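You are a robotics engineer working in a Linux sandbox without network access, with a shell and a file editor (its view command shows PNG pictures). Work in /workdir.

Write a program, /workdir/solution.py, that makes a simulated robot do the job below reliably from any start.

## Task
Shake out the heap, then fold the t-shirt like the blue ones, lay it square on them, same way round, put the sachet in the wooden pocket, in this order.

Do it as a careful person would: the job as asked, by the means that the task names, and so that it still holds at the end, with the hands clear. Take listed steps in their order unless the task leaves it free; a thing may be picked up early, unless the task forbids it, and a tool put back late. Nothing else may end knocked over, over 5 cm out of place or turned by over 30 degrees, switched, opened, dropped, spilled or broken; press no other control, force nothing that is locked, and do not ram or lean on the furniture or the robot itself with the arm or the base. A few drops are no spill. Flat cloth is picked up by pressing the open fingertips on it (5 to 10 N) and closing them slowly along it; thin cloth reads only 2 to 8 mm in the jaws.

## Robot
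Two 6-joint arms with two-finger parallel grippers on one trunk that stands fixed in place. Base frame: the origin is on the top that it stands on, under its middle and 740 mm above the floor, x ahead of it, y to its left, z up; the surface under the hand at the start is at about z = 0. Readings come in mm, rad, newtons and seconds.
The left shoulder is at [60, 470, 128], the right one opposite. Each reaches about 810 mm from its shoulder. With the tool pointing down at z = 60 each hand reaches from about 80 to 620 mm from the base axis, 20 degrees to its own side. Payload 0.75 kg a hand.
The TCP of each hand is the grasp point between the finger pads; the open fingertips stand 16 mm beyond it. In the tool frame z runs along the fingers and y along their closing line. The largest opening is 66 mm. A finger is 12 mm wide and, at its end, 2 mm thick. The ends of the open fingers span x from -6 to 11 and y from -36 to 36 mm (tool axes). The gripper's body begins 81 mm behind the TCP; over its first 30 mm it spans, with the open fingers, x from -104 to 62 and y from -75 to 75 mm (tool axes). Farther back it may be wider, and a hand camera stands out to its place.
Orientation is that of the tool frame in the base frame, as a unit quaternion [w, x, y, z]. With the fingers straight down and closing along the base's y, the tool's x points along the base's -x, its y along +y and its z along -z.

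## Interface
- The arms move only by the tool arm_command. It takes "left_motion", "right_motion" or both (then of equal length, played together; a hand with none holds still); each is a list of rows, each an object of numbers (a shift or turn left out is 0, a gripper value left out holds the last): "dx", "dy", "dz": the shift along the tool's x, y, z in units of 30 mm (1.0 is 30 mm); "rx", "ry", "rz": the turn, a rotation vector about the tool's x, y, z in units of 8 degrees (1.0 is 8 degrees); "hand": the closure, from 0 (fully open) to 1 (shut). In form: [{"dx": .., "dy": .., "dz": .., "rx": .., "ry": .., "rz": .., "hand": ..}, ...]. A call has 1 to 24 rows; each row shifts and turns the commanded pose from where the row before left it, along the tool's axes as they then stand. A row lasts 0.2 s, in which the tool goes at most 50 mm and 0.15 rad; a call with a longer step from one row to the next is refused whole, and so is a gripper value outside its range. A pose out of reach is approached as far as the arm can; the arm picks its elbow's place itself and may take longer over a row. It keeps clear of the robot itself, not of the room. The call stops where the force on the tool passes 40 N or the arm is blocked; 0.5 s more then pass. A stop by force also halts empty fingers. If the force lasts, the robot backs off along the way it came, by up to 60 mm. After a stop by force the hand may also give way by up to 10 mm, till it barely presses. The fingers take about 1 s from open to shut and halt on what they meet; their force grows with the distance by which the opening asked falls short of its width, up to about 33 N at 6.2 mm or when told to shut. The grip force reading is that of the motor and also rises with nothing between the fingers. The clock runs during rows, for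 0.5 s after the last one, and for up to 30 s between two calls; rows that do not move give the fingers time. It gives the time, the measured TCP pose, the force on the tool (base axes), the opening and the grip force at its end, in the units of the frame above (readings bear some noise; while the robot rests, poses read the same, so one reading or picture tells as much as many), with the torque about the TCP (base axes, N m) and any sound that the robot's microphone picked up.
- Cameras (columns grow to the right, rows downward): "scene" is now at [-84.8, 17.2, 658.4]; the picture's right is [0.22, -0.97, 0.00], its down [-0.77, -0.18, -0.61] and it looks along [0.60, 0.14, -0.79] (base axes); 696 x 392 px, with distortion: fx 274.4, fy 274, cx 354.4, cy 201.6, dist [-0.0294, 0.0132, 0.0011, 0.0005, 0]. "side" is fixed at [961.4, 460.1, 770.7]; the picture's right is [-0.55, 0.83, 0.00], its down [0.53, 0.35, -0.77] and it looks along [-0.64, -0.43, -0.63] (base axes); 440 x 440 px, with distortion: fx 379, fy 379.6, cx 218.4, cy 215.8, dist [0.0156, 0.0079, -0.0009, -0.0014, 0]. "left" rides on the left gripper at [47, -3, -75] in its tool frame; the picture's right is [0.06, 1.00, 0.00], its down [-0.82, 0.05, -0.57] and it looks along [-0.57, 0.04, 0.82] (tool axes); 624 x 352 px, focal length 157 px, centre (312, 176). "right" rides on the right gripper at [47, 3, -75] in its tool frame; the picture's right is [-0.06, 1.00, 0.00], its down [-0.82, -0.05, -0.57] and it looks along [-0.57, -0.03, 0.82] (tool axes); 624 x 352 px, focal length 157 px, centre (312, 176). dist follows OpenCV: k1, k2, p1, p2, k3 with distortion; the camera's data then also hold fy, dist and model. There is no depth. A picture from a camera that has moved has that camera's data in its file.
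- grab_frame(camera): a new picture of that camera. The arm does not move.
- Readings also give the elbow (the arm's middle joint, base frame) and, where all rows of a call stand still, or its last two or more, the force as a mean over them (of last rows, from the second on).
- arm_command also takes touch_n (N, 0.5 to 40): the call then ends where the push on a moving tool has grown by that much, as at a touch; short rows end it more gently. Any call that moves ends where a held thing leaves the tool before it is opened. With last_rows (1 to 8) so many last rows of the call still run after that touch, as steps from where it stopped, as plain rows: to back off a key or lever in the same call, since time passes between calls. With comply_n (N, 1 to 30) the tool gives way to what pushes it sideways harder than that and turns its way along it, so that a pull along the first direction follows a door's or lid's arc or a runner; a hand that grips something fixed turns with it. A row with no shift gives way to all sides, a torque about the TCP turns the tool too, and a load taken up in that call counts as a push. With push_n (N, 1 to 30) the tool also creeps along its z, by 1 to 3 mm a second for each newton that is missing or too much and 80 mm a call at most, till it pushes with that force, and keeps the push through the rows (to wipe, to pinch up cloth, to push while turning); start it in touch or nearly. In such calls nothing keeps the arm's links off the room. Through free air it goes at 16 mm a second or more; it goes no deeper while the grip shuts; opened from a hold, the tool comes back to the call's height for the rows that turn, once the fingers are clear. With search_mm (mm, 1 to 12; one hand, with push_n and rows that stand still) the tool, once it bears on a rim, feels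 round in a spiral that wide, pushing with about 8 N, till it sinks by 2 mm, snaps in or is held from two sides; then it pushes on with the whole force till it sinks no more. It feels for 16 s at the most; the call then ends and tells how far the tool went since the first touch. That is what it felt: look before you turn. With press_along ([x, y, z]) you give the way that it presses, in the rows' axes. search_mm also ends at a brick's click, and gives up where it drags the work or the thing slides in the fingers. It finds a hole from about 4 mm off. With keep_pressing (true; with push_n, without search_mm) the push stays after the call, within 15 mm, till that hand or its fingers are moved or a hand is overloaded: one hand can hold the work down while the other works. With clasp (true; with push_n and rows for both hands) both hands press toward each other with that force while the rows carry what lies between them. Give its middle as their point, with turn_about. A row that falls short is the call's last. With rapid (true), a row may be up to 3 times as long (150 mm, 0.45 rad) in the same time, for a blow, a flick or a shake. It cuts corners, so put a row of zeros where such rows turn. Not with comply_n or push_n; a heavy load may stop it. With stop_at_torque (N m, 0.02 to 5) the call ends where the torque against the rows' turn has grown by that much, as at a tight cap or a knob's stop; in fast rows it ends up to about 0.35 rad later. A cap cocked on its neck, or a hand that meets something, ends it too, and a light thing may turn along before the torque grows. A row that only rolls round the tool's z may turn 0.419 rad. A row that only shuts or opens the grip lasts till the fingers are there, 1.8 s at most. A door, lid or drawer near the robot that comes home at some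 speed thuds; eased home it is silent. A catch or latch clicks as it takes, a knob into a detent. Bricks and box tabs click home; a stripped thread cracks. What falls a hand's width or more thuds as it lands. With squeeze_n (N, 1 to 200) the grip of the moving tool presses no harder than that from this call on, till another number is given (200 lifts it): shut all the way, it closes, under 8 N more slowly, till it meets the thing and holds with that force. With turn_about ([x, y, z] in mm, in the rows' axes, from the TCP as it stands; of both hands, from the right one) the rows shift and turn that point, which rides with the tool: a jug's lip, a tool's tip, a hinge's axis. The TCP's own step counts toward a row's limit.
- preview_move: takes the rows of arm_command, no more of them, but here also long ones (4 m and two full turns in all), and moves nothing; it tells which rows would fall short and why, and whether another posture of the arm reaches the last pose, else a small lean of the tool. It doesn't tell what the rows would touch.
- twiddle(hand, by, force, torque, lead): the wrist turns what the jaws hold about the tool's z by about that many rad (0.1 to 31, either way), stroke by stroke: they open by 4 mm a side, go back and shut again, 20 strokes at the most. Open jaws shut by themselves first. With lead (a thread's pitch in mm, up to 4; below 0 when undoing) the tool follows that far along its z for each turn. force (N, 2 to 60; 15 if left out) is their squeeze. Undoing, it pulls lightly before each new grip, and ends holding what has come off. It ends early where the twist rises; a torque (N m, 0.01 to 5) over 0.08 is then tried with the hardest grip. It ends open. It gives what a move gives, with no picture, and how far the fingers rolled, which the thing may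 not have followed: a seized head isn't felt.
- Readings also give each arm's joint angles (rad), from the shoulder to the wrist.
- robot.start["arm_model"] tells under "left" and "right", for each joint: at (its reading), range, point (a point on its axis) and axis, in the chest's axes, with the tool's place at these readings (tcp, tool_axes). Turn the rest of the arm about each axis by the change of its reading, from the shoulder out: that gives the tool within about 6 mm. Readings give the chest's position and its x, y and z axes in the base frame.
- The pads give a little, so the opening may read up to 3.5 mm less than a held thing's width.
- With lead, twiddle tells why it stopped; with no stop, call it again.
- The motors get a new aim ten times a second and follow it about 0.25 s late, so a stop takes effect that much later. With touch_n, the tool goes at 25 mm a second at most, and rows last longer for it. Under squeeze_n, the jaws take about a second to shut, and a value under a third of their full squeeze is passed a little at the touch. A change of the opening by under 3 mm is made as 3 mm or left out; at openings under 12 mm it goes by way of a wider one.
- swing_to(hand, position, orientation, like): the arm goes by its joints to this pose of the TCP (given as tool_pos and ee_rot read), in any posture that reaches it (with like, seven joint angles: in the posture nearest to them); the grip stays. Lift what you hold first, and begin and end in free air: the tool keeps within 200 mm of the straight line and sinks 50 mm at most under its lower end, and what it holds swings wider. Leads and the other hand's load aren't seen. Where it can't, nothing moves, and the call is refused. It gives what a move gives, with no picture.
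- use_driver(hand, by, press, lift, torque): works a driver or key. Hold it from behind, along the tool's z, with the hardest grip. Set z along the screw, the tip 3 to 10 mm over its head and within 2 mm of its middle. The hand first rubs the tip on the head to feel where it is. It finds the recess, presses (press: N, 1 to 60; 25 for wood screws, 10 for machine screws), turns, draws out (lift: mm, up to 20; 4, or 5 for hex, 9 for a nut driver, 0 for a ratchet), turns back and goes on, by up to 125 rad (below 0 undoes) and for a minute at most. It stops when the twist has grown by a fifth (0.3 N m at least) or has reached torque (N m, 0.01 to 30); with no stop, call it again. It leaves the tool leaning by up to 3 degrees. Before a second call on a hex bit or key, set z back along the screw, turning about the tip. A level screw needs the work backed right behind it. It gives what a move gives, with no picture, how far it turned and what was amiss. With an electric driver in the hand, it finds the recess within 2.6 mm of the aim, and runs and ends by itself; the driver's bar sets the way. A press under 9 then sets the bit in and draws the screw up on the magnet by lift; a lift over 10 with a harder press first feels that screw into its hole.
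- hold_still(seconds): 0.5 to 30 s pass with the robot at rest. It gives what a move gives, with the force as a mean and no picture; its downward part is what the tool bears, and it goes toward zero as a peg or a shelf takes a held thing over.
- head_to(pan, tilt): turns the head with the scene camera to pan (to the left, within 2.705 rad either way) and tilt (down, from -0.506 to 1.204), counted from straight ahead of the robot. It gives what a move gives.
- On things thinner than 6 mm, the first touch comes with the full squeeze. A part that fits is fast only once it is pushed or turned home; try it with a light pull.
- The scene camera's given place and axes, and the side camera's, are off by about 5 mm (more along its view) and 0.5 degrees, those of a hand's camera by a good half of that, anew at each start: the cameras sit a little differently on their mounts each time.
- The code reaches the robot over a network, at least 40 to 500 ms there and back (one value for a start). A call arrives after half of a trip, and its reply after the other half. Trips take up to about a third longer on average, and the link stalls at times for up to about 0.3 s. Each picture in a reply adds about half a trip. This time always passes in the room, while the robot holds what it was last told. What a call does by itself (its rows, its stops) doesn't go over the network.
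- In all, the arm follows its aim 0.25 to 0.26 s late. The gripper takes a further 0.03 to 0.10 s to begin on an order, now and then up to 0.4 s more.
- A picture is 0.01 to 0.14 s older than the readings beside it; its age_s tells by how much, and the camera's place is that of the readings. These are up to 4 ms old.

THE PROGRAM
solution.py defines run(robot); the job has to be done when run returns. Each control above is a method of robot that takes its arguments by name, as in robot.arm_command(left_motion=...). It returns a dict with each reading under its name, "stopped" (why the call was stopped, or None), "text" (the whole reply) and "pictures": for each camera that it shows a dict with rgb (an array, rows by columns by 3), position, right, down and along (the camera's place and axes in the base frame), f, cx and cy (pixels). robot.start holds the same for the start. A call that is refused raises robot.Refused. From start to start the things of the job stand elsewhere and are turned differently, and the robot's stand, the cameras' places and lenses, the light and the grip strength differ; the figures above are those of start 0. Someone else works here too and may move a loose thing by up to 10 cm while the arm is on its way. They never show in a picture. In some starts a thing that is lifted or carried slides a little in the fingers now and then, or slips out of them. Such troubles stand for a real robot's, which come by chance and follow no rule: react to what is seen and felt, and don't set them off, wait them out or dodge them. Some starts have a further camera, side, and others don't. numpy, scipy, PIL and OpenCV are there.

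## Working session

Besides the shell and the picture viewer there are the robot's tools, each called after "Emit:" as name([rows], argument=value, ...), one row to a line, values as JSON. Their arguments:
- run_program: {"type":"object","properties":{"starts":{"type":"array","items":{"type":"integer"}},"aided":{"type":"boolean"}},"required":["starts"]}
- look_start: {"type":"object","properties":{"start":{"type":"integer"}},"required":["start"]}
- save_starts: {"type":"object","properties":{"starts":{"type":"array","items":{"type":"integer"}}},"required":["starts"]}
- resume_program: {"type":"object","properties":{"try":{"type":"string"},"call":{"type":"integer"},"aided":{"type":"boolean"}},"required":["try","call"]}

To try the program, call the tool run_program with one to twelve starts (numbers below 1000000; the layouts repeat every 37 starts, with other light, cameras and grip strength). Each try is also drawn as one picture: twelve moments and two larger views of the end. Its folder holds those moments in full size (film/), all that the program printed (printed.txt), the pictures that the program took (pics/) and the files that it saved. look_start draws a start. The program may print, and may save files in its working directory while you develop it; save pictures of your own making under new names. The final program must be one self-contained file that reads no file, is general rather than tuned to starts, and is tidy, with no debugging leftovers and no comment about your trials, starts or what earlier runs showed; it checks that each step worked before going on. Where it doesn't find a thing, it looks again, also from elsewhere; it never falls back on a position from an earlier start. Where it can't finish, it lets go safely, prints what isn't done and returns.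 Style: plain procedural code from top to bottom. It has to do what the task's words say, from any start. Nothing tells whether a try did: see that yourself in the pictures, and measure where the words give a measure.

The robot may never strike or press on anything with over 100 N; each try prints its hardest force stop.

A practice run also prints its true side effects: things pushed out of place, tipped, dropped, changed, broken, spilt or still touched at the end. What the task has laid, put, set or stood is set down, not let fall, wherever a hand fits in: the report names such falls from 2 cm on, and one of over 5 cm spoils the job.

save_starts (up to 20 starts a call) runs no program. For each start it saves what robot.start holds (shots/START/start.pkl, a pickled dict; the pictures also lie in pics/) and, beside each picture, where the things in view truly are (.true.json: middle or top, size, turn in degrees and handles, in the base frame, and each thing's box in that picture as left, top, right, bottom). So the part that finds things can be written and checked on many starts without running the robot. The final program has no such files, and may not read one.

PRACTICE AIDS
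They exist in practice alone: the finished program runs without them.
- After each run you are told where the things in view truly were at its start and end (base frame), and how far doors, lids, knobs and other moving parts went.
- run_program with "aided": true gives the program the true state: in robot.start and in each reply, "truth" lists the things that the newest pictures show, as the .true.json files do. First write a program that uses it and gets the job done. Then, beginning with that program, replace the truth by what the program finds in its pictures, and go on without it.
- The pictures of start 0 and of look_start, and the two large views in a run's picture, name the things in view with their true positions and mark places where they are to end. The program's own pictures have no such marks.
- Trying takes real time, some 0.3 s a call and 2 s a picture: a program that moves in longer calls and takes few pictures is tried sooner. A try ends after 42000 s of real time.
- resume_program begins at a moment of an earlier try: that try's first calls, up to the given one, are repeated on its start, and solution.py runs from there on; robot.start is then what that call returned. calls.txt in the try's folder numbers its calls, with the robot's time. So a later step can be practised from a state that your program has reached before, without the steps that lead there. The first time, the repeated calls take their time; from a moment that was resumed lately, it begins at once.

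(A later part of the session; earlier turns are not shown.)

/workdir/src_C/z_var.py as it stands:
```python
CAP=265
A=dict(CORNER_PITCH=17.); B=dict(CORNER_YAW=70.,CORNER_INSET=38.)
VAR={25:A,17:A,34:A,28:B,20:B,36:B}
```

```bash
cd /workdir; sed -n 1,420p src/c_steps.py
```

```text
# Pinching cloth

def edge_grip(hand, inner, out, width, tilt, pitch, follow):
    """A grip across an edge: one fingertip at inner on the cloth, the other width mm farther out and lower."""
    middle, slope = inner + out * width / 2, np.tan(np.radians(pitch))
    head = max(heading(perp(out)), heading(-perp(out)), key=lambda a: along(a) @ along(0.7 * bearing(hand, middle)))
    R = leaning(hand, [on_level(middle, -8), on_level(middle + 8 * along(head), 50)], head, tilt,
                (heading(-out), pitch))
    return {'middle': middle, 'R': R, 'span': width * np.hypot(1, slope), 'rise': width / 2 * slope,
            'draw': -out * (follow * width + 4 * give(hand, middle)),
            'peek': along(head) * max(0, 14 - 50 * R[:2, 2] @ along(head)) + 38 * slope * out}


def corner_target(corner, ahead, aside, grip):
    """The target for a pinch at a corner whose edges face ahead and aside."""
    inner = corner - grip[0] * ahead - grip[1] * aside
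    return inner, along(grip[2]) @ (ahead, aside), [(aside, grip[1]), (ahead, grip[0])]


def give(hand, p):
    """By how many mm the arm yields to a newton there."""
    return distance(hand, p) / 375


def hover(grips, z):
    """Hold the open hands over their grips so that their cameras see them."""
    ways = {}
    for hand, grip in grips.items():
        p = grip['middle'] + grip['peek']
        ways[hand] = [way(hand, 0.85 * p + 0.15 * aim(hand)[:2], z + 55, grip['R'], closure(grip['span']), FAST),
                      way(hand, p, z, grip['R'])]
    go(ways)


def press_and_shut(grips, surface):
    """Press the open fingertips down till the force shows it, and close them slowly along the table."""
    level = {hand: max(surface, grip['rise']) for hand, grip in grips.items()}
    go({hand: [point(grip['middle'], level[hand] + 18, grip['R'], closure(grip['span']))]
        for hand, grip in grips.items()}, 14)
    log('   lag', {h: np.round(lag(h), 1) for h in grips}, 'F', {h: force(h)[2] for h in grips})  #dev
    ways = {}
    for hand, grip in grips.items():
        p, off = grip['middle'], np.clip(lag(hand), -6, (6, 6, 8))
        z = level[hand] - off[2] - 4 * give(hand, p) + 12 * norm(grip['R'][:2, 2])
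        ways[hand] = [point(p - off[:2] - 1.5 * along(bearing(hand, p)), z, grip['R'])]
    for _ in range(4):
        play(route(ways, 9))
        show('down', ways)  #dev
        ways = {hand: [point(p, p[2] - min(11 - force(hand)[2], 8) * give(hand, p), R)]
                for hand, (p, R) in S['aim'].items() if hand in grips and force(hand)[2] < 6.5}
        if not ways:
            break
    paths = {}
    for hand, grip in grips.items():
        p, R = S['aim'][hand]
        p = p - (0, 0, (np.clip(10 - force(hand)[2], 0, 8) - np.clip(force(hand)[2] - 18, 0, 6) / 2) * give(hand, p))
        draw = on_level(grip['draw'], surface - level[hand])
        paths[hand] = [(p, R, S['closed'][hand])] + [(p + draw * k, R, 1.) for k in (0.05, 0.3, 0.65, 1, 1, 1)]
        S['pinched'][hand] = grip['middle'], R
    S['squeeze'] = 30
    play(paths)
    S['squeeze'] = 200
    if any(holds(hand) and S['reading'][hand + '_grip_force'] < 10 for hand in grips):
        set_fingers(grips, 1.)
    show('pinch', grips)  #dev


def pinch_edges(shirt, targets, pitch=4., tilts=(0, 0), surface=2., follow=0.35):
    """Pinch the shirt next to its outline. Gives the pinched points as the scene camera would place them.

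    A target is the inner fingertip's place, the way to the outer one, and the way and distance to each edge close by.
    """
    todo, pinched = list(targets), {}
    for deeper, gap, steeper in ((0, 9, 0), (3, 5, -6), (7, 11, 5)):
        grips = {}
        for hand in todo:
            inner, out, edges = targets[hand]
            width = min(far / max(normal @ out, 0.1) for normal, far in edges) + deeper + gap
            grips[hand] = edge_grip(hand, inner + S['offset'][hand] - deeper * out, out, width,
                                    tilts[HANDS.index(hand)], pitch + steeper, follow)
        hover(grips, surface + 38)
        for hand, grip in grips.items():
            inner, out, edges = targets[hand]
            c, planned = colours(hand_picture(hand), surface + 1.5), inner + S['offset'][hand]
            match_shirt(hand, c, shirt, inner)
            seen = inner + S['offset'][hand]
            for normal, far in edges:
                log('   edge', hand, edge_along(c, seen + far * normal, normal, 16 + 2 * deeper))  #dev
                seen = seen + normal * (edge_along(c, seen + far * normal, normal, 16 + 2 * deeper) or 0)
            grip['middle'] = grip['middle'] + seen - planned
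            pinched[hand] = seen - S['offset'][hand] - deeper * out
        press_and_shut(grips, surface)
        todo = [hand for hand in todo if not holds(hand)]
        if not todo:
            return pinched
        log('   MISSED', todo)  #dev
    raise RuntimeError('the fingers get no hold of the t-shirt')


def put_back():
    """After a mishap near the table: take what a hand still holds back to where it was pinched, and let go."""
    ways = {}
    for hand in filter(holds, HANDS):
        p, R = S['pinched'][hand]
        height = 12 + min(0.3 * norm(aim(hand)[:2] - p), 90)
        ways[hand] = [way(hand, (aim(hand)[:2] + p) / 2, max(height, aim(hand)[2] / 2), R), way(hand, p, 10, R)]
    if ways:
        play(route(ways, 28))
    let_go(HANDS)


def put_down():
    """After a mishap in the air: lay what a hand still holds on the middle of the table, and let go."""
    high = [hand for hand in HANDS if holds(hand) and aim(hand)[2] > 60]
    if len(high) < 2:
        let_go([hand for hand in HANDS if hand not in high], 40)
    if high:
        half = max(norm(aim('left') - aim('right')) / 2 if len(high) == 2 else 0, 70)
        play(route({hand: [aloft(hand, aim(hand), max(aim(hand)[2], 400), 55)]
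                    + [aloft(hand, (x, SIDE[hand] * half - 55), z, tilt)
                       for x, z, tilt in ((480, 440, 55), (370, 250, 40), (190, 20, 20))] for hand in high}))
        let_go(high, 34)


# Shaking out

def choose_place(cam, shirt, half_shape, best_x, xs):
    """Where on the table a shape, given by one half, lies clear of the other things."""
    c = colours(cam, 0)
    things = solid_part(c['wood'] | c['blue'] | c['purple'], 6) & ~grown(shirt, 8)
    spots = np.array([(x, y) for x in xs for y in range(-130, 46, 5)], float)
    shape = np.array([(u, s * v) for u, v in half_shape for s in (-1, 1)], float)
    room = sample(clearance(things | ~S['table']), spots[:, None] + shape).min(1)
    best = (np.minimum(room, 24) - np.abs(spots - (best_x, -55)) @ (0.2, 0.15)).argmax()
    log('   place', spots[best], 'room', round(float(room[best])))  #dev
    return spots[best]


def pinch_heap(ends, takers):
    """Pinch ends of the heap; takers tells which hand takes which end."""
    on_pile = (np.abs(to_frame(ends, S['board']) - (PILE_MIDDLE, 0)) < PILE / 2 - 15).all(1).any()
    insist(on_pile and 'the t-shirt lies crumpled on the pile')
    grips = {}
    for hand, k in takers.items():
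        out = unit(ends[k] - ends[1 - k])
        p = ends[k] - 12 * out
        grips[hand] = {'middle': p, 'out': out, 'span': 36, 'rise': 0, 'draw': vec(0, 0), 'peek': 0,
                       'R': leaning(hand, [on_level(p, -8), on_level(p, 110)], bearing(hand, p), 24)}
    for depth in (10, 13, 16):
        hover(grips, 70)
        for hand, grip in grips.items():
            c = colours(hand_picture(hand), 5)
            cloth = c['yellow'] & c['seen'] & around(grip['middle'], 55)
            insist(cloth.sum() < 25 and 'the heap is not where it was seen')
            inside = -clearance(c['yellow'] | ~c['seen'])[cloth]
            points = GRID[cloth][inside >= min(depth, inside.max())]
            outmost = points @ grip['out'] - 0.35 * norm(points - grip['middle'], axis=1)
            grip['middle'] = points[outmost.argmax()]
        press_and_shut(grips, 3.)
        grips = {hand: grip for hand, grip in grips.items() if not holds(hand)}
        if not grips:
            return
        log('   MISSED', list(grips))  #dev
    raise RuntimeError('the fingers get no hold of the heap')


def draw_nearer(ends, k):
    """One hand draws the end of the heap that the other one cannot reach toward that hand."""
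    hand, toward = HANDS[1 - k], -along(bearing(HANDS[k], ends[k]))
    pinch_heap(ends, {hand: k})
    p, R = S['aim'][hand]
    carry({hand: [raised(hand, 45), way(hand, p[:2] + 90 * toward, 45, R), way(hand, p[:2] + 120 * toward, 14, R)]}, 30)
    let_go([hand], 34)


def spread_heap(cam, shirt, ends):
    """Lift the heap by its ends, stretch and shake it, and draw it out on the table toward the robot."""
    x0, y0 = choose_place(cam, shirt, [(0, 235), (40, 215), (90, 165), (200, 165), (325, 165)], 165, range(135, 200, 5))
    pinch_heap(ends, {'left': 0, 'right': 1})
    half = 185

    def held(hand, x, z, tilt):
        return aloft(hand, vec(x, y0 + SIDE[hand] * half), z, tilt)

    carry({hand: [raised(hand, 90), aloft(hand, (held(hand, 380, 450, 55)[0] + aim(hand)) / 2, 290, 40),
                  held(hand, 380, 450, 55)] for hand in HANDS})
    while half < 220 and force('right')[1] - force('left')[1] < 7:
        half += 18
        carry({hand: [held(hand, 380, 450, 55)] for hand in HANDS})
    half -= 4
    shake(2)
    carry({hand: [held(hand, x0 + 390, 375, 55), held(hand, x0 + 240, 240, 40), held(hand, x0, 20, 20)]
           for hand in HANDS})
    let_go(HANDS, 34, {hand: vec(-12, 12 * SIDE[hand]) for hand in HANDS})


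def pinch_hem(shirt, hem, first):
    """Pinch the hem's corners, the left hand that with the index first. Gives half the span that keeps it taut."""
    across = unit(hem[1] - hem[0])
    pinch_edges(shirt, {hand: corner_target(hem[k], -perp(across), (2 * k - 1) * across, HEM_GRIP)
                        for hand, k in zip(HANDS, (first, 1 - first))}, 3, (15, 15))
    log('   hem span', round(norm(aim('left') - aim('right')) / 2 + 3), 'of', round(norm(hem[1] - hem[0]) / 2))  #dev
    return norm(aim('left') - aim('right')) / 2 + 3


def lay_from_hem(cam, shirt, hem, first):
    """Hang the shirt from its hem, shake it, and draw it out flat toward the robot."""
    shape = [(0, 160), (120, 160), (245, 195), (290, 215), (330, 230), (385, 135), (425, 55), (420, 0)]
    x0, y0 = choose_place(cam, shirt, shape, 120, range(95, 160, 5))
    half = pinch_hem(shirt, hem, first)

    def at(hand, x):
        return vec(x + S['offset'][hand][0], y0 + SIDE[hand] * half)

    def held(hand, x, z, tilt):
        if not FLAT_HANG: return aloft(hand, at(hand, x), z, tilt)  #dev
        return way(hand, at(hand, x), z, facing(-90 * SIDE[hand], min(tilt, 45)))

    carry({hand: [raised(hand, 70), held(hand, np.clip(hem[0, 0], 320, 460), 330, 50), held(hand, 460, 535, 72)]
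           for hand in HANDS})
    shake(1)
    peek('side'); log('   tension', (force('right') - force('left'))[1] / 2)  #dev
    ways = {}
    for hand in HANDS:
        R = laying(hand, vec(0, 0, 0), HEM_GRIP[2], 12, 3)
        ways[hand] = [held(hand, 590, 440, 65), held(hand, 400, 290, 45), way(hand, at(hand, x0 + 90), 70, R),
                      way(hand, at(hand, x0 + 18), 4, R, None, 30)]
    carry(ways)
    let_go(HANDS, 24, {hand: 24 * along((180 - HEM_GRIP[2]) * SIDE[hand]) for hand in HANDS})


def lay_crosswise(shirt, hem):
    """Lay the shirt down with one corner of its hem behind the other, so that the hands can change corners."""
    half = pinch_hem(shirt, hem, 0)
    stations = ((300, -55, 90, 240, 40), (350, -55, 90, 440, 55), (350, -110, 135, 440, 55), (350, -170, 180, 400, 55),
                (350, -90, 180, 220, 40), (350, 40, 180, 12, 20))
    carry({hand: [raised(hand, 70)] + [aloft(hand, vec(x, y) + SIDE[hand] * half * along(turn), z, tilt)
                                       for x, y, turn, z, tilt in stations] for hand in HANDS})
    let_go(HANDS, 24, {hand: vec(0, 20) for hand in HANDS})


def shake_out():
    """Work on the shirt till it lies flat, front down, with its hem toward the robot. Gives its mask and frame."""
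    last = None
    for moves_left in range(7, -1, -1):
        cam, shirt = search('t-shirt', find_shirt)
        misfit, hem = find_hem(shirt)
        frame = flat_frame(shirt, hem) if misfit < 5 else None
        note('shake out', last, 'hem', round(misfit, 1), 'area', shirt.sum() * CELL ** 2, 'print', shows_print(cam, shirt))  #dev
        if frame is not None and not shows_print(cam, shirt):
            return shirt, frame
        insist(not moves_left and 'the t-shirt does not come to lie flat')
        spread, ends = shirt.sum() * CELL ** 2 > 70000, far_ends(cam, shirt)
        stretch = [distance(hand, end) for hand, end in zip(HANDS, ends)]
        try:
            if frame is not None:
                lay_crosswise(shirt, hem)
                last = 'crosswise'
            elif last == 'crosswise' and misfit < 8:
                lay_from_hem(cam, shirt, hem, hem[:, 0].argmax())
                last = 'hem'
            elif (spread and misfit < 6.5) or (last == 'spread' and misfit < 12):
                lay_from_hem(cam, shirt, hem, hem[:, 1].argmax())
                last = 'hem'
            elif max(stretch) > 735:
                draw_nearer(ends, np.argmax(stretch))
            else:
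                spread_heap(cam, shirt, ends)
                last = 'spread'
        except RuntimeError:
            mishap()  #dev
            put_down()


# Folding

def fold_over(hand, frame, start, flat, line, top):
    """Carry the pinched point from start over the line to the mirror image of its place on the flat shirt."""
    pivot = line + 5

    def at(u, v, z, pace):
        return way(hand, spot(frame, hand, u, v) + S['offset'][hand], z, S['pinched'][hand][1], None, pace)

    arc = []
    for angle in (40, 70, 105, 135):
        u, v = start + (flat - start) * min(1, angle / 105)
        out, up = 0.93 * (v - pivot) * along(angle)
        arc.append(at(u, pivot + out, 4 + up, 28))
    end = 2 * pivot - flat[1]
    log('   fold', hand, np.round(start), np.round(flat), round(end))  #dev
    carry({hand: arc + [at(flat[0], end + 14, top + 10, 28), at(flat[0], end, top, 15)]})
    let_go([hand], 22, {hand: -22 * outward(frame, hand)})


def fold_edges(shirt, frame, edges, flat, bite, line, tops):
    """Pinch the sides at edges, and fold first the left and then the right one over the line."""
    pinched = pinch_edges(shirt, {hand: (spot(frame, hand, u, v - bite), outward(frame, hand),
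                                         [(outward(frame, hand), bite)]) for hand, (u, v) in edges.items()})
    start = {hand: to_frame(p, frame) * (1, SIDE[hand]) for hand, p in pinched.items()}
    if len(edges) == 2:
        u, v = start['right']
        flap, aside = v - line - 5, tipped(S['aim']['right'][1], frame[2] + 90, 25)
        carry({'right': [way('right', spot(frame, 'right', u, v - 0.04 * flap) + S['offset']['right'], 4 + 0.25 * flap,
                             aside)]}, 28)
    for hand, top in zip(HANDS, tops):
        if hand in edges:
            fold_over(hand, frame, start[hand], start[hand] + flat[hand] - edges[hand], line, top)


def waist(edge):
    return vec(55, reach_at(edge, 55))


def cuff(edge):
    """The place for the fingers on a sleeve's end."""
    sleeve = edge[(edge[:, 0] > 235) & (edge[:, 0] < 365)]
    insist(len(sleeve) == 0 and 'the t-shirt has left its place')
    u = min(sleeve[sleeve[:, 1] > sleeve[:, 1].max() - 3, 0].mean() - 16, 325)
    return vec(u, reach_at(edge, u))


def fold_in_sides(shirt, frame):
    """Fold in the sides at the hem, then at the sleeves. Gives the shirt's new mask."""
    for find, bite, line, tops in [(waist, 16, 84, (7, 7)), (cuff, 18, CUFF_LINE, (9, 13))]:
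        if find is waist:
            cuffs = {hand: cuff(half_outline(shirt, frame, hand)) for hand in HANDS}
        for tries_left in (3, 2, 1, 0):
            edges = {hand: find(half_outline(shirt, frame, hand)) for hand in HANDS}
            note('sides', find.__name__, {h: np.round(e) for h, e in edges.items()})  #dev
            edges = {hand: edge for hand, edge in edges.items() if edge[1] > 122}
            if not edges:
                break
            insist(not tries_left and 'a side of the t-shirt does not stay folded')
            flat = {hand: cuffs[hand] - (CUFF_SHIFT, 0) if edge[1] > 190 and norm(cuffs[hand] - edge) < 70 else edge
                    for hand, edge in edges.items()}
            try:
                fold_edges(shirt, frame, edges, flat, bite, line, tops)
            except RuntimeError:
                mishap()  #dev
                put_back()
            shirt = look_at_shirt()
    return shirt


def end_corners(shirt, frame, end, grip):
    """Targets at the corners of the near (-1) or far (1) end of the shirt, once its sides are folded in."""
    targets = {}
    for hand in HANDS:
        u = ends_at(shirt, frame, 70 * SIDE[hand], 4)[end > 0]
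        v = np.clip(reach_at(half_outline(shirt, frame, hand), u - end * (grip[0] + 8)), 75, 112)
        u = ends_at(shirt, frame, (v - grip[1]) * SIDE[hand], 3)[end > 0]
        log('   corner', hand, round(u), round(v))  #dev
        targets[hand] = corner_target(spot(frame, hand, u, v), end * along(frame[2]), outward(frame, hand), grip)
    return targets


def near_tilts(frame):
    """The tilts that keep both hands, at the near corners of the shirt, clear of each other and the robot's post."""
    return np.clip(vec(2, 0) - vec(0.2, -0.2) * frame[1], 2, 16)


def fold_shoulders(shirt, frame):
    """Pinch both shoulders, draw the shirt clear of the robot's post, and carry them over onto the hem."""
    hem = np.mean([ends_at(shirt, frame, v, 10)[0] for v in (-65, 65)])
    drag = np.clip(175 - place((hem, 0), frame)[0], 0, 60)
    pinched = pinch_edges(shirt, end_corners(shirt, frame, 1, SHOULDER_GRIP), SHOULDER_PITCH, (16, 16), 3., 0.4)
    peek('side')  #dev
    ways = {}
    for hand, tilt in zip(HANDS, near_tilts(frame)):
        u, v = to_frame(pinched[hand], frame) * (1, SIDE[hand])
        first, last = S['aim'][hand][1], laying(hand, frame, SHOULDER_GRIP[2], tilt + 4, SHOULDER_PITCH + 8)
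        ways[hand] = []
        for angle in (0, 25, 50, 75, 105, 130, 155, 170, 180):
            back, up = along(angle)
            share = (1 - back) / 2
            p = spot(frame, hand, drag + u + 8 + (hem + SHOULDER_LAND - u - 8) * share, v + SHOULDER_GRIP[1] - 7)
            ways[hand].append(way(hand, p + S['offset'][hand] * (1 - share) + scene_error() * share,
                                  14 + SHOULDER_ARC * up, tipped(blend(first, last, share),
                                  frame[2] - 90 * SIDE[hand], 12 * up), None, 35 if 0 < angle < 165 else 20))
    log('   hem', round(hem), 'drag', round(drag), {h: np.round(to_frame(pinched[h], frame)) for h in HANDS})  #dev
    carry({hand: w[:5] for hand, w in ways.items()}); peek('side'); ways = {hand: w[5:] for hand, w in ways.items()}  #dev
    carry(ways)
    show('landed'); peek('side')  #dev
    let_go(HANDS, 24, {hand: 22 * along(frame[2] + (180 - SHOULDER_GRIP[2]) * SIDE[hand]) for hand in HANDS})


def fold_in_half(shirt, frame):
    """Gives the folded shirt's mask and frame."""
    frame = centred(shirt, frame, 20, 385)[0]
    note('strip', np.round(frame, 1), ends_at(shirt, frame, 0, 80), [(u, *(round(reach_at(half_outline(shirt, frame, h), u)) for h in HANDS)) for u in range(20, 400, 40)])  #dev
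    for _ in range(2):
        try:
            fold_shoulders(shirt, frame)
        except RuntimeError:
            mishap()  #dev
            put_back()
        shirt = look_at_shirt()
        lengths = [np.ptp(ends_at(shirt, frame, v, 10)) for v in (-55, 55)]
        note('packet', np.round(lengths), np.round(ends_at(shirt, frame, 0, 70)))  #dev
        if all(abs(length - PILE[0]) < 35 for length in lengths):
            near, far = ends_at(shirt, frame, 0, 70)
            return shirt, centred(shirt, frame, near + 30, far - 15)[0]
        insist(min(lengths) < 350 and 'the t-shirt is folded askew')
    raise RuntimeError('the shoulders do not stay on the hem')


# Moving the board

def work_place(board, shirt, frame):
    """A free place for the board at which both hands reach the pile."""
    off_shirt, on_table = clearance(shirt), -clearance(S['table'])
    rim = np.array([p for k in np.linspace(-1, 1, 8) for s in (-1, 1) for p in ((k, s), (s, k))])
    rim = rim * BOARD / 2 + (BOARD_MIDDLE, 0)
    spots = np.array([(x, y) for x in range(120, 330, 10) for y in range(100, 460, 10)], float)
    left_hand = place([(ends_at(shirt, frame, 0, 70)[0] + u, v) for u, v in ((45, 175), (-15, 150))], frame)

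    def lack(distances, least):
        return np.maximum(least - distances.min(1), 0)

    best = (np.inf,)
```

```bash
cd /workdir; sed -n 420,720p src/c_steps.py; cat src/z_dev.py src/z_var.py src/x_exp.py
```

```text
    best = (np.inf,)
    for turn in range(-50, 11, 5):
        turned = vec(0, 0, turn)
        edge = spots[:, None] + place(rim, turned)
        grips = spots[:, None] + place(vec((-100, 75), (-100, -75), (130, -75)) + (PILE_MIDDLE, 0), turned)
        off_pile = (np.abs(to_frame(left_hand - spots[:, None], turned) - (PILE_MIDDLE, 0)) - PILE / 2).max(-1)
        cost = 6 * (lack(sample(off_shirt, edge), 24) + lack(sample(on_table, edge), -10)
                    + lack(distance('left', edge), 135) + lack(norm(edge, axis=-1), 80))
        cost += 3 * (lack(off_pile, 22) + lack(distance('left', grips[:, :1]), 235))
        cost += np.maximum(distance('right', grips[:, 1:]) - (660, 700), 0).sum(1)
        cost += 0.04 * norm(spots - board[:2], axis=1) + 0.3 * abs(turn - board[2]) + 0.4 * abs(turn + 10)
        if cost.min() < best[0]:
            best = cost.min(), vec(*spots[cost.argmin()], turn)
    log('   work place', best)  #dev
    return best[1]


def is_at(board, goal, within):
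    return norm(board[:2] - goal[:2]) < within and abs(board[2] - goal[2]) < 0.4 * within


def past_the_foot(board):
    """The board's frame, moved away from the left arm's foot if it is too close to that."""
    foot = to_frame(SHOULDER['left'], board) - (BOARD_MIDDLE, 0)
    gap = np.clip(foot, -BOARD / 2, BOARD / 2) - foot
    return vec(*place(unit(gap) * max(135 - norm(gap), 0), board), board[2])


def slide_board(board, goal, within, looked_again):
    """Take the board by the side wall of its pocket and slide it to goal."""
    wall = (-4, -61)
    p = place(wall, board) + scene_error()
    R = leaning('left', [on_level(p, 10)], board[2])
    go({'left': [way('left', p, 150, R, closure(50), FAST), way('left', p, 52, R)]})
    seen = match_board(hand_picture('left'), board, -1)
    log('   board', np.round(board, 1), 'by hand', seen if seen is None else np.round(seen, 1))  #dev
    insist(seen is None and not looked_again and 'the board is not where it was seen')
    seen = board + on_level(scene_error(), 0) if seen is None else seen
    off = np.clip(lag('left'), -8, 8)
    p = place(wall, seen) - 0.6 * off[:2]
    R = leaning('left', [on_level(p, 10)], seen[2])
    go({'left': [point(p, 36, R), point(p, 14 - off[2], R, None, 15)]})
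    S['squeeze'] = 40
    set_fingers(['left'], 1., 5)
    show('wall', ['left'])  #dev
    insist(not 3 < opening('left') < 13 and 'the fingers have missed the pocket')
    shift, z, target = aim('left')[:2] - place(wall, board), aim('left')[2] + 6, goal
    for _ in range(3):
        stations = [*map(past_the_foot, np.linspace(S['board'], target, 2 + int(norm(target - S['board']) / 34))[1:-1]),
                    target]
        go({'left': [way('left', place(wall, at) + shift, z, rotation((0, 0, np.radians(at[2] - board[2]))) @ R)
                     for at in stations]}, 18, 0.05)
        S['board'] = target
        found = find_board(picture('scene'), goal)
        log('   at', found, 'goal', goal)  #dev
        if found is None or is_at(found, goal, 0.6 * within):
            break
        target = target + np.clip(goal - found, (-25, -25, -12), (25, 25, 12))


def bring_board(goal, within):
    for attempt in range(5):
        board = look_at_board()
        note('board', np.round(board, 1), 'goal', np.round(goal, 1))  #dev
        if is_at(board, goal, within):
            return board
        insist(attempt == 4 and 'the board does not go to its place')
        with suppress(RuntimeError):
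            slide_board(board, goal, within, attempt > 0)
        S['squeeze'] = 200
        let_go(['left'], max(26, opening('left')))


# Laying the folded shirt on the pile

def hanging(hand, frame):
    return facing(frame[2] - 90 * SIDE[hand], 38)


def stays_behind(frame, first, last):
    """Whether some of the lifted shirt is still on the table between two values of u."""
    u, v = np.moveaxis(to_frame(GRID, frame), -1, 0)
    area = (solid_part(colours(picture('scene'), 3)['yellow'], 4) & (u > first) & (u < last) & (np.abs(v) < 130)).sum()
    log('   behind', area * CELL ** 2, 'w', [opening(h) for h in HANDS], 'T', round((force('right') - force('left'))[1] / 2, 1)); peek('side')  #dev
    return area * CELL ** 2 > 500


def lift_corners(frame):
    """Grip all layers at both near corners and lift till the shirt hangs.

    Gives half the span of the hands, how far the fold is below the fingers and how far the collar ends beyond them.
    """
    for steeper in (0, -8, 5, -14):
        shirt = look_at_shirt()
        near, fold = ends_at(shirt, frame, 0, 70)
        pinched = pinch_edges(shirt, end_corners(shirt, frame, -1, PACKET_GRIP), PACKET_PITCH + steeper, near_tilts(frame), 5., 0.5)
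        peek('side')  #dev
        gripped = np.mean([to_frame(p, frame)[0] for p in pinched.values()])
        low, hang = dict(S['aim']), fold - gripped
        middle = vec(*(aim('left') + aim('right'))[:2] / 2, frame[2])
        span = norm(aim('left') - aim('right')) / 2 + 8

        def lifted(*stations):
            return {hand: [way(hand, spot(middle, hand, u, span), z, blend(low[hand][1], hanging(hand, frame), share))
                           for u, z, share in stations] for hand in HANDS}

        play(route(lifted((6, 40, 0.1), (40, 115, 0.5)), 30))
        if not stays_behind(frame, near - 20, near + 60) and all(map(holds, HANDS)):
            carry(lifted((hang - 75, hang - 10, 1), (hang - 20, PILE_TOP + hang + 50, 1)), 35)
            insist(stays_behind(frame, near - 20, fold) and 'the hem has slipped out of the fingers')
            return span, hang + 6, gripped - near
        log('   SCOOP AGAIN')  #dev
        go(lifted((2, 40, 0.1), (-6, 14, 0)), 25)
        let_go(HANDS, 30, {hand: 20 * along(frame[2] + (180 - PACKET_GRIP[2]) * SIDE[hand]) for hand in HANDS})
    raise RuntimeError('the fingers do not get all layers of the folded t-shirt')


def lay_on_pile(pile, span, hang, collar):
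    """Set the fold of the hanging shirt on the pile's far end, and lay its shoulders toward the robot."""
    end = (collar - hang) / 2
    fold = end + hang
    log('   hang', round(hang), 'collar', round(collar), 'span', round(span), 'pile', np.round(pile, 1))  #dev

    def follow(*stations):
        ways, apart = {}, (lag('left') - lag('right'))[:2] @ outward(pile, 'left') / 2
        for hand, tilt, last_tilt in (('left', 30, 8), ('right', 42, 20)):
            upright = facing(pile[2] - 90 * SIDE[hand], tilt)
            last = laying(hand, pile, PACKET_GRIP[2], last_tilt, LAY_PITCH)
            off = np.clip(lag(hand), -20, 20) * (1, 1, 0.85)
            ways[hand] = [way(hand, spot(pile, hand, u, span + min(apart, 0) + max(apart, 0) / 2) - off[:2],
                              PILE_TOP + z - off[2], blend(upright, last, share), None, pace)
                          for u, z, share, pace in stations]
        carry(ways)
        log('   lag', {h: np.round(lag(h)) for h in HANDS}, 'T', round((force('right') - force('left'))[1] / 2, 1))  #dev

    def arc(angle, slack):
        up, back = (hang - slack) * along(angle)
        return fold - back, 6 + up, (angle - 15) / 70, 26

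    follow((fold + 14, hang + 50, 0, 35), (fold + 14, hang + 30, 0, 12))
    peek('side', 'scene')  #dev
    follow((fold + 10, hang - 12, 0, 15), arc(15, 14))
    follow(arc(35, 12), arc(52, 10))
    follow(arc(70, 7), (end + 8, LAY_HEIGHT + 18, 1, 20))
    follow((end, LAY_HEIGHT, 1, 10))
    show('set')  #dev
    peek('side', 'scene')  #dev
    let_go(HANDS, 28, {hand: LAY_SWEEP * along(pile[2] + (180 - PACKET_GRIP[2]) * SIDE[hand]) for hand in HANDS})


def lies_square(pile):
    """Whether the shirt's four edges are those of the pile."""
    shirt = search('t-shirt', lambda cam: find_shirt(cam, PILE_TOP + 14))[1]
    sides = [side_line(half_outline(shirt, pile, hand), -60, 85) @ (1, u) for hand in HANDS for u in (-60, 85)]
    off = np.r_[np.abs(ends_at(shirt, pile, 0, 70)) - PILE[0] / 2, np.array(sides) - PILE[1] / 2]
    note('on pile: near far left left right right', np.round(off))  #dev
    peek('side')  #dev
    return np.abs(off).max() < 25


def fold_onto_pile():
    """Gives whether the shirt has come to lie square on the pile."""
    shirt, frame = shake_out()
    shirt = fold_in_sides(shirt, frame)
    shirt, frame = fold_in_half(shirt, frame)
    S['home'] = look_at_board()
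    board = bring_board(work_place(S['home'], shirt, frame), 22)
    pile = search('pile', lambda cam: find_pile(cam, board))[1]
    hold = lift_corners(frame)
    log('   scene error', np.round(scene_error(), 1))  #dev
    lay_on_pile(pile + on_level(scene_error(), 0), *hold)
    return lies_square(pile)


def return_board():
    if S['home'] is not None:
        bring_board(S['home'], 14)
        S['home'] = None


# The sachet

def take_sachet(hand, sachet, level):
    """Grip the sachet across its width. Gives how high the fingertips are over what it lies on."""
    head = max(sachet[2] + vec(-180, 0, 180), key=lambda a: along(a) @ along(0.6 * bearing(hand, sachet)))
    p = sachet[:2] + 22 * along(head)
    R = leaning(hand, [on_level(p, 0), on_level(p, 60)], head)
    go({hand: [way(hand, p, 150, R, 0., FAST), way(hand, p, level + 62, R)]})
    seen = find_sachet(hand_picture(hand), around(sachet, 140))
    log('   sachet', np.round(sachet), 'by hand', seen if seen is None else np.round(seen))  #dev
    insist(seen is None and 'the sachet is not where it was seen')
    R = leaning(hand, [on_level(seen, 0), on_level(seen, 60)], head + (seen[2] - head + 90) % 180 - 90)
    go({hand: [point(seen, level + 34, R)]})
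    off = np.clip(lag(hand), -9, 9)
    go({hand: [point(seen[:2] - off[:2], level + 7 - off[2], R)]}, 16)
    S['squeeze'] = 9
    set_fingers([hand], 1., 2)
    show('sachet', [hand])  #dev
    insist(not 15 < opening(hand) < 50 and 'the fingers have missed the sachet')
    return measured(hand)[0][2] - level


def set_down(hand, p, R, z):
    """Lower the held sachet till the fingertips are at z, and let go."""
    carry({hand: [way(hand, p, z + 12, R)]}, 14)
    play(route({hand: [way(hand, p, z - lag(hand)[2] - 2, R)]}, 7))
    show('set down', [hand])  #dev
    set_fingers([hand], closure(opening(hand) + 12), 3)
    go({hand: [raised(hand, aim(hand)[2] + 35, 20), raised(hand, 160, FAST), parked(hand)]})


def hand_across(height):
    """Carry the sachet low over the table to where the left hand reaches it."""
    z, middle = aim('right')[2] + 16, vec(265, 15)
    carry({'right': [raised('right', z, 15), way('right', middle, z, facing(0))]}, 36)
    set_down('right', middle, facing(0), height)


def put_in_pocket(board, height):
    """Carry the sachet in from the side, just over the rim, and lower it where the hand's camera sees the pocket."""
    R, z = leaning('left', [on_level(board, 10)], board[2] - 90), height + 41

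    def beside(v, level, pace=None):
        return way('left', place((-5, v), board), level, R, None, pace)

    carry({'left': [raised('left', z - 20, 15), beside(-230, z - 8), beside(-165, z)]}, 36)
    high = z - np.clip(lag('left')[2], -12, 0)
    carry({'left': [beside(-140, high, 15), beside(40, high)]}, 36)
    seen = match_board(hand_picture('left'), board, 1)
    log('   pocket', np.round(board, 1), 'by hand', seen if seen is None else np.round(seen, 1))  #dev
    seen = board + on_level(scene_error(), 0) if seen is None else seen
    R = leaning('left', [on_level(seen, 10)], seen[2] - 90)
    carry({'left': [way('left', seen, z - 4, R)]}, 20)
    set_down('left', seen[:2] - np.clip(lag('left')[:2], -8, 8), R, POCKET_FLOOR + height)


def stow_sachet():
    for moves_left in range(7, -1, -1):
        board = look_at_board()
        sachet = search('sachet', lambda cam: find_sachet(cam, grown(S['table'], 10)))[1]
        u, v = to_frame(sachet, board)
        note('sachet', np.round(sachet), 'in pocket frame', round(u), round(v))  #dev
        if abs(u) < 34 and abs(v) < 70:
            return
        insist(not moves_left and 'the sachet does not get into the pocket')
        hand = 'left' if distance('left', sachet) < 570 else 'right'
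        height = 0
        try:
            height = take_sachet(hand, sachet, BOARD_TOP if -45 < u < 60 and abs(v) < BOARD[1] / 2 else 0)
            if hand == 'left':
                put_in_pocket(board, height)
            else:
                hand_across(height)
        except RuntimeError:
            mishap()  #dev
            if holds(hand):
                play(route({hand: [way(hand, aim(hand), height + 2, S['aim'][hand][1])]}, 7))
            let_go([hand], FULL_OPENING)


# The job

def run(robot):
    S.update(robot=robot, reading=robot.start, view=None, board=None, home=None, squeeze=200, pinched={},
             told=dict.fromkeys(HANDS, 200), closed=dict.fromkeys(HANDS, 0.),
             offset={hand: vec(0, 0) for hand in HANDS}, offsets={hand: [] for hand in HANDS})
    S['aim'] = {hand: measured(hand) for hand in HANDS}
    todo = ['fold the t-shirt and lay it on the pile', 'put the sachet in the pocket']
    try:
        park(HANDS)
        S['table'] = search('table', find_table)[1]
        look_at_board()
        for tries_left in (1, 0):
            try:
                if not fold_onto_pile():
                    print('Not done: the t-shirt is on the pile, but its edges are not square with it.')
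                break
            except RuntimeError as trouble:
                mishap()  #dev
                put_down()
                return_board()
                insist(not tries_left and trouble)
        todo[0] = 'slide the board back to its place'
        return_board()
        del todo[0]
        stow_sachet()
    except (RuntimeError, robot.Refused) as trouble:
        mishap()  #dev
        S['aim'] = {hand: measured(hand) for hand in HANDS}
        put_down()
        print(f'Not done: {"; ".join(todo)}. Reason: {trouble}.')


# ---- development harness
import traceback
def log(*a):
    with open('log.txt','a') as f: print(*a,file=f)
def truth(name):
    for t in S.get('truth') or []:
        if t['name']==name: return t
def note(*a):
    t=truth('yellow t-shirt'); log('==',S['reading']['time_s'],*a)
    if t: log('      truth',{k:v for k,v in t.items() if k not in('name','box')})
    if a[0] in('board','sachet') or 'pile' in a[0]: log('      ',[{k:v for k,v in t.items() if k in('centre','top','yaw','tilt')} for t in S.get('truth') or [] if t['name'] in('wooden pocket','folded blue t-shirt','sachet')])
def show(tag,hands=HANDS):
    r=S['reading']; s=f"[{tag}] t={r['time_s']}"
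    for h in hands: s+=f"\n    {h[0]} tip={np.round(measured(h)[0],1)} err={np.round(lag(h),1)} F={r[h+'_force']} w={r[h+'_gripper_width']} g={r[h+'_grip_force']}"
    log(s)
def mishap(): log('   MISHAP',traceback.format_exc().strip().splitlines()[-1]); show('mishap')
def picture(camera):
    r=S['robot'].grab_frame(camera=camera)
    if camera=='scene' and 'truth' in r: S['truth']=r['truth']
    return r['pictures'][camera]
def peek(*cams):
    for c in cams:
        try: picture(c)
        except Exception: pass
    t=truth('yellow t-shirt')
    if 'scene' in cams and t: log('      truth',{k:v for k,v in t.items() if k not in('name','box')})
import contextlib
@contextlib.contextmanager
def suppress(e):
    try: yield
    except e: mishap()
class TimeUp(Exception): pass
_play=play
def play(paths):
    if S['reading']['time_s']>S.get('cap',CAP): raise TimeUp
    return _play(paths)
_run=run
def run(robot):
    S['truth']=robot.start.get('truth'); t=truth('linen board')
    if t:
        L=min(LAY,key=lambda s:np.hypot(LAY[s][0]-t['centre'][0],LAY[s][1]-t['centre'][1])); globals().update(VAR.get(L,{})); log('layout',L,VAR.get(L))
    try: _run(robot); log('end',S['reading']['time_s'])
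    except Exception: log(traceback.format_exc())
LAY={0: [430.0, 389.0], 1: [390.0, 378.0], 2: [362.0, 382.0], 3: [398.0, 306.0], 4: [390.0, 335.0], 5: [521.0, 327.0], 6: [340.0, 332.0], 7: [446.0, 345.0], 8: [475.0, 417.0], 9: [381.0, 461.0], 10: [445.0, 367.0], 11: [350.0, 351.0], 12: [352.0, 303.0], 13: [479.0, 438.0], 14: [393.0, 304.0], 15: [398.0, 337.0], 16: [359.0, 315.0], 17: [386.0, 348.0], 18: [506.0, 386.0], 19: [415.0, 345.0], 20: [465.0, 420.0], 21: [333.0, 342.0], 22: [432.0, 388.0], 23: [361.0, 385.0], 24: [339.0, 331.0], 25: [391.0, 446.0], 26: [469.0, 281.0], 27: [503.0, 453.0], 28: [487.0, 424.0], 29: [444.0, 427.0], 30: [627.0, 325.0], 31: [400.0, 372.0], 32: [416.0, 384.0], 33: [345.0, 322.0], 34: [356.0, 302.0], 35: [359.0, 483.0], 36: [378.0, 336.0]}
CAP=185
def stow_sachet(): pass
VAR={}
for i,L in enumerate([0,2,7,8,10,11,12,14,16,19,22,23]):
    VAR[L]=dict(HEM_GRIP=[(17.,17.,45.),(15.,18.,72.)][i%2], FLAT_HANG=bool(i//2%2), CUFF_SHIFT=[0.,8.,16.][i%3],
                SHOULDER_ARC=[100.,165.][(i+i//4)%2], PACKET_PITCH=[30.,22.][(i//2+i//4)%2], LAY_SWEEP=[16.,28.][i//6])


# ---- experiment
def tension(frame):
    return (force('right') - force('left'))[:2] @ outward(frame, 'left') / 2
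def stretch(frame, least, most, step=5):
    for k in range(0, most, step):
        go({hand: [way(hand, aim(hand)[:2] + step * outward(frame, hand), aim(hand)[2], S['aim'][hand][1])] for hand in HANDS})
        log('   stretch', round(norm(aim('left')-aim('right'))/2), 'measured', round(norm(measured('left')[0]-measured('right')[0])/2,1), 'T', round(tension(frame),1), [opening(h) for h in HANDS])
        if tension(frame) > least: break
    return norm(aim('left') - aim('right')) / 2
def lay_on_pile(middle, span, hang, collar, pile):
    carry({hand: [way(hand, spot(middle, hand, -back, span), z, hanging(hand, middle))
                  for back, z in ((70, hang - 15), (110, PILE_TOP + hang + 45))] for hand in HANDS}, 35)
    peek('side'); log('T',tension(middle))
    span = stretch(middle, X['T'], 35)
    peek('side','scene')
    end = (collar - hang) / 2 + X.get('du',0)
    fold = end + hang
    log('   hang', round(hang), 'collar', round(collar), 'span', round(span), 'pile', np.round(pile, 1))
    def follow(*stations):
        ways = {}
        out = outward(pile, 'left'); apart = (lag('left') - lag('right'))[:2] @ out / 2
        for hand, tilt, last_tilt in (('left', 30, 8), ('right', 42, 20)):
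            upright, off = facing(pile[2] - 90 * SIDE[hand], tilt), np.clip(lag(hand), -20, 20) * (1, 1, 0.85)
            off[:2] -= apart * outward(pile, hand)
            last = tipped(facing(pile[2] - (90 + LAY_YAW) * SIDE[hand], last_tilt), pile[2] - LAY_YAW * SIDE[hand], LAY_PITCH)
            ways[hand] = [way(hand, spot(pile, hand, u, span) - off[:2], PILE_TOP + z - off[2], blend(upright, last, share), None, pace) for u, z, share, pace in stations]
        carry(ways)
        log('   lag', {h: np.round(lag(h)) for h in HANDS}, 'T', round(tension(pile),1))
    def arc(angle, slack):
        up, back = (hang - slack) * along(angle)
        return fold - back, 6 + up, (angle - 15) / 70, 26
    follow((fold + 14, hang + 50, 0, 35), (fold + 14, hang + 30, 0, 12))
    follow((fold + 10, hang - 12, 0, 15), arc(15, 14))
    follow(arc(35, 12), arc(52, 10))
    follow(arc(70, 7), (end + 8, 40, 1, 20))
    follow((end, LAY_HEIGHT, 1, 10))
    show('set'); peek('side', 'scene')
    if X.get('pull'):
        S['squeeze'] = X['sq']; set_fingers(HANDS, 1., 3); show('light')
        for k in range(X['pull']):
            r=play(route({hand: [way(hand, aim(hand)[:2] + 9 * along(pile[2] + X['dir'] * SIDE[hand]), aim(hand)[2], S['aim'][hand][1])] for hand in HANDS},5)); show('pull'); peek('side')
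            if r: break
        S['squeeze'] = 200
    let_go(HANDS, 26, {hand: X['sweep'] * along(pile[2] + (180 - LAY_YAW) * SIDE[hand]) for hand in HANDS})
def _run(robot):
    S.update(robot=robot, reading=robot.start, view=(0,1.0), home=None, squeeze=200, pinched={}, told=dict.fromkeys(HANDS, 200), closed=dict.fromkeys(HANDS, closure(24)),
             offset={hand: vec(1, .5) for hand in HANDS}, offsets={hand: [vec(1,.5)] for hand in HANDS}, board=vec(139.2,225.7,-3.7))
    S['aim'] = {hand: parked(hand)[:2] for hand in HANDS}
    S['table'] = (GRID[...,0]<640)&(np.abs(GRID[...,1])<600)
    globals().update(X.get('set',{}))
    frame, fold, collar, pile = vec(132.4,-55.3,1.5), 205.5, 425.3, vec(315.7,212.2,-3.7)
    middle, span = lift_corners(look_at_shirt(), frame, collar)
    gripped = to_frame(middle[:2] - scene_error(), frame)[0]
    lay_on_pile(middle, span, gripped - fold, collar - gripped, pile + on_level(scene_error(), 0))
    lies_square(pile)
VAR={}
X=dict(T=7,pull=3,sq=4,dir=105,sweep=14,du=-4,set=dict(CORNER_YAW=70.,CORNER_INSET=38.,LAY_PITCH=30.,LAY_HEIGHT=24.))
```

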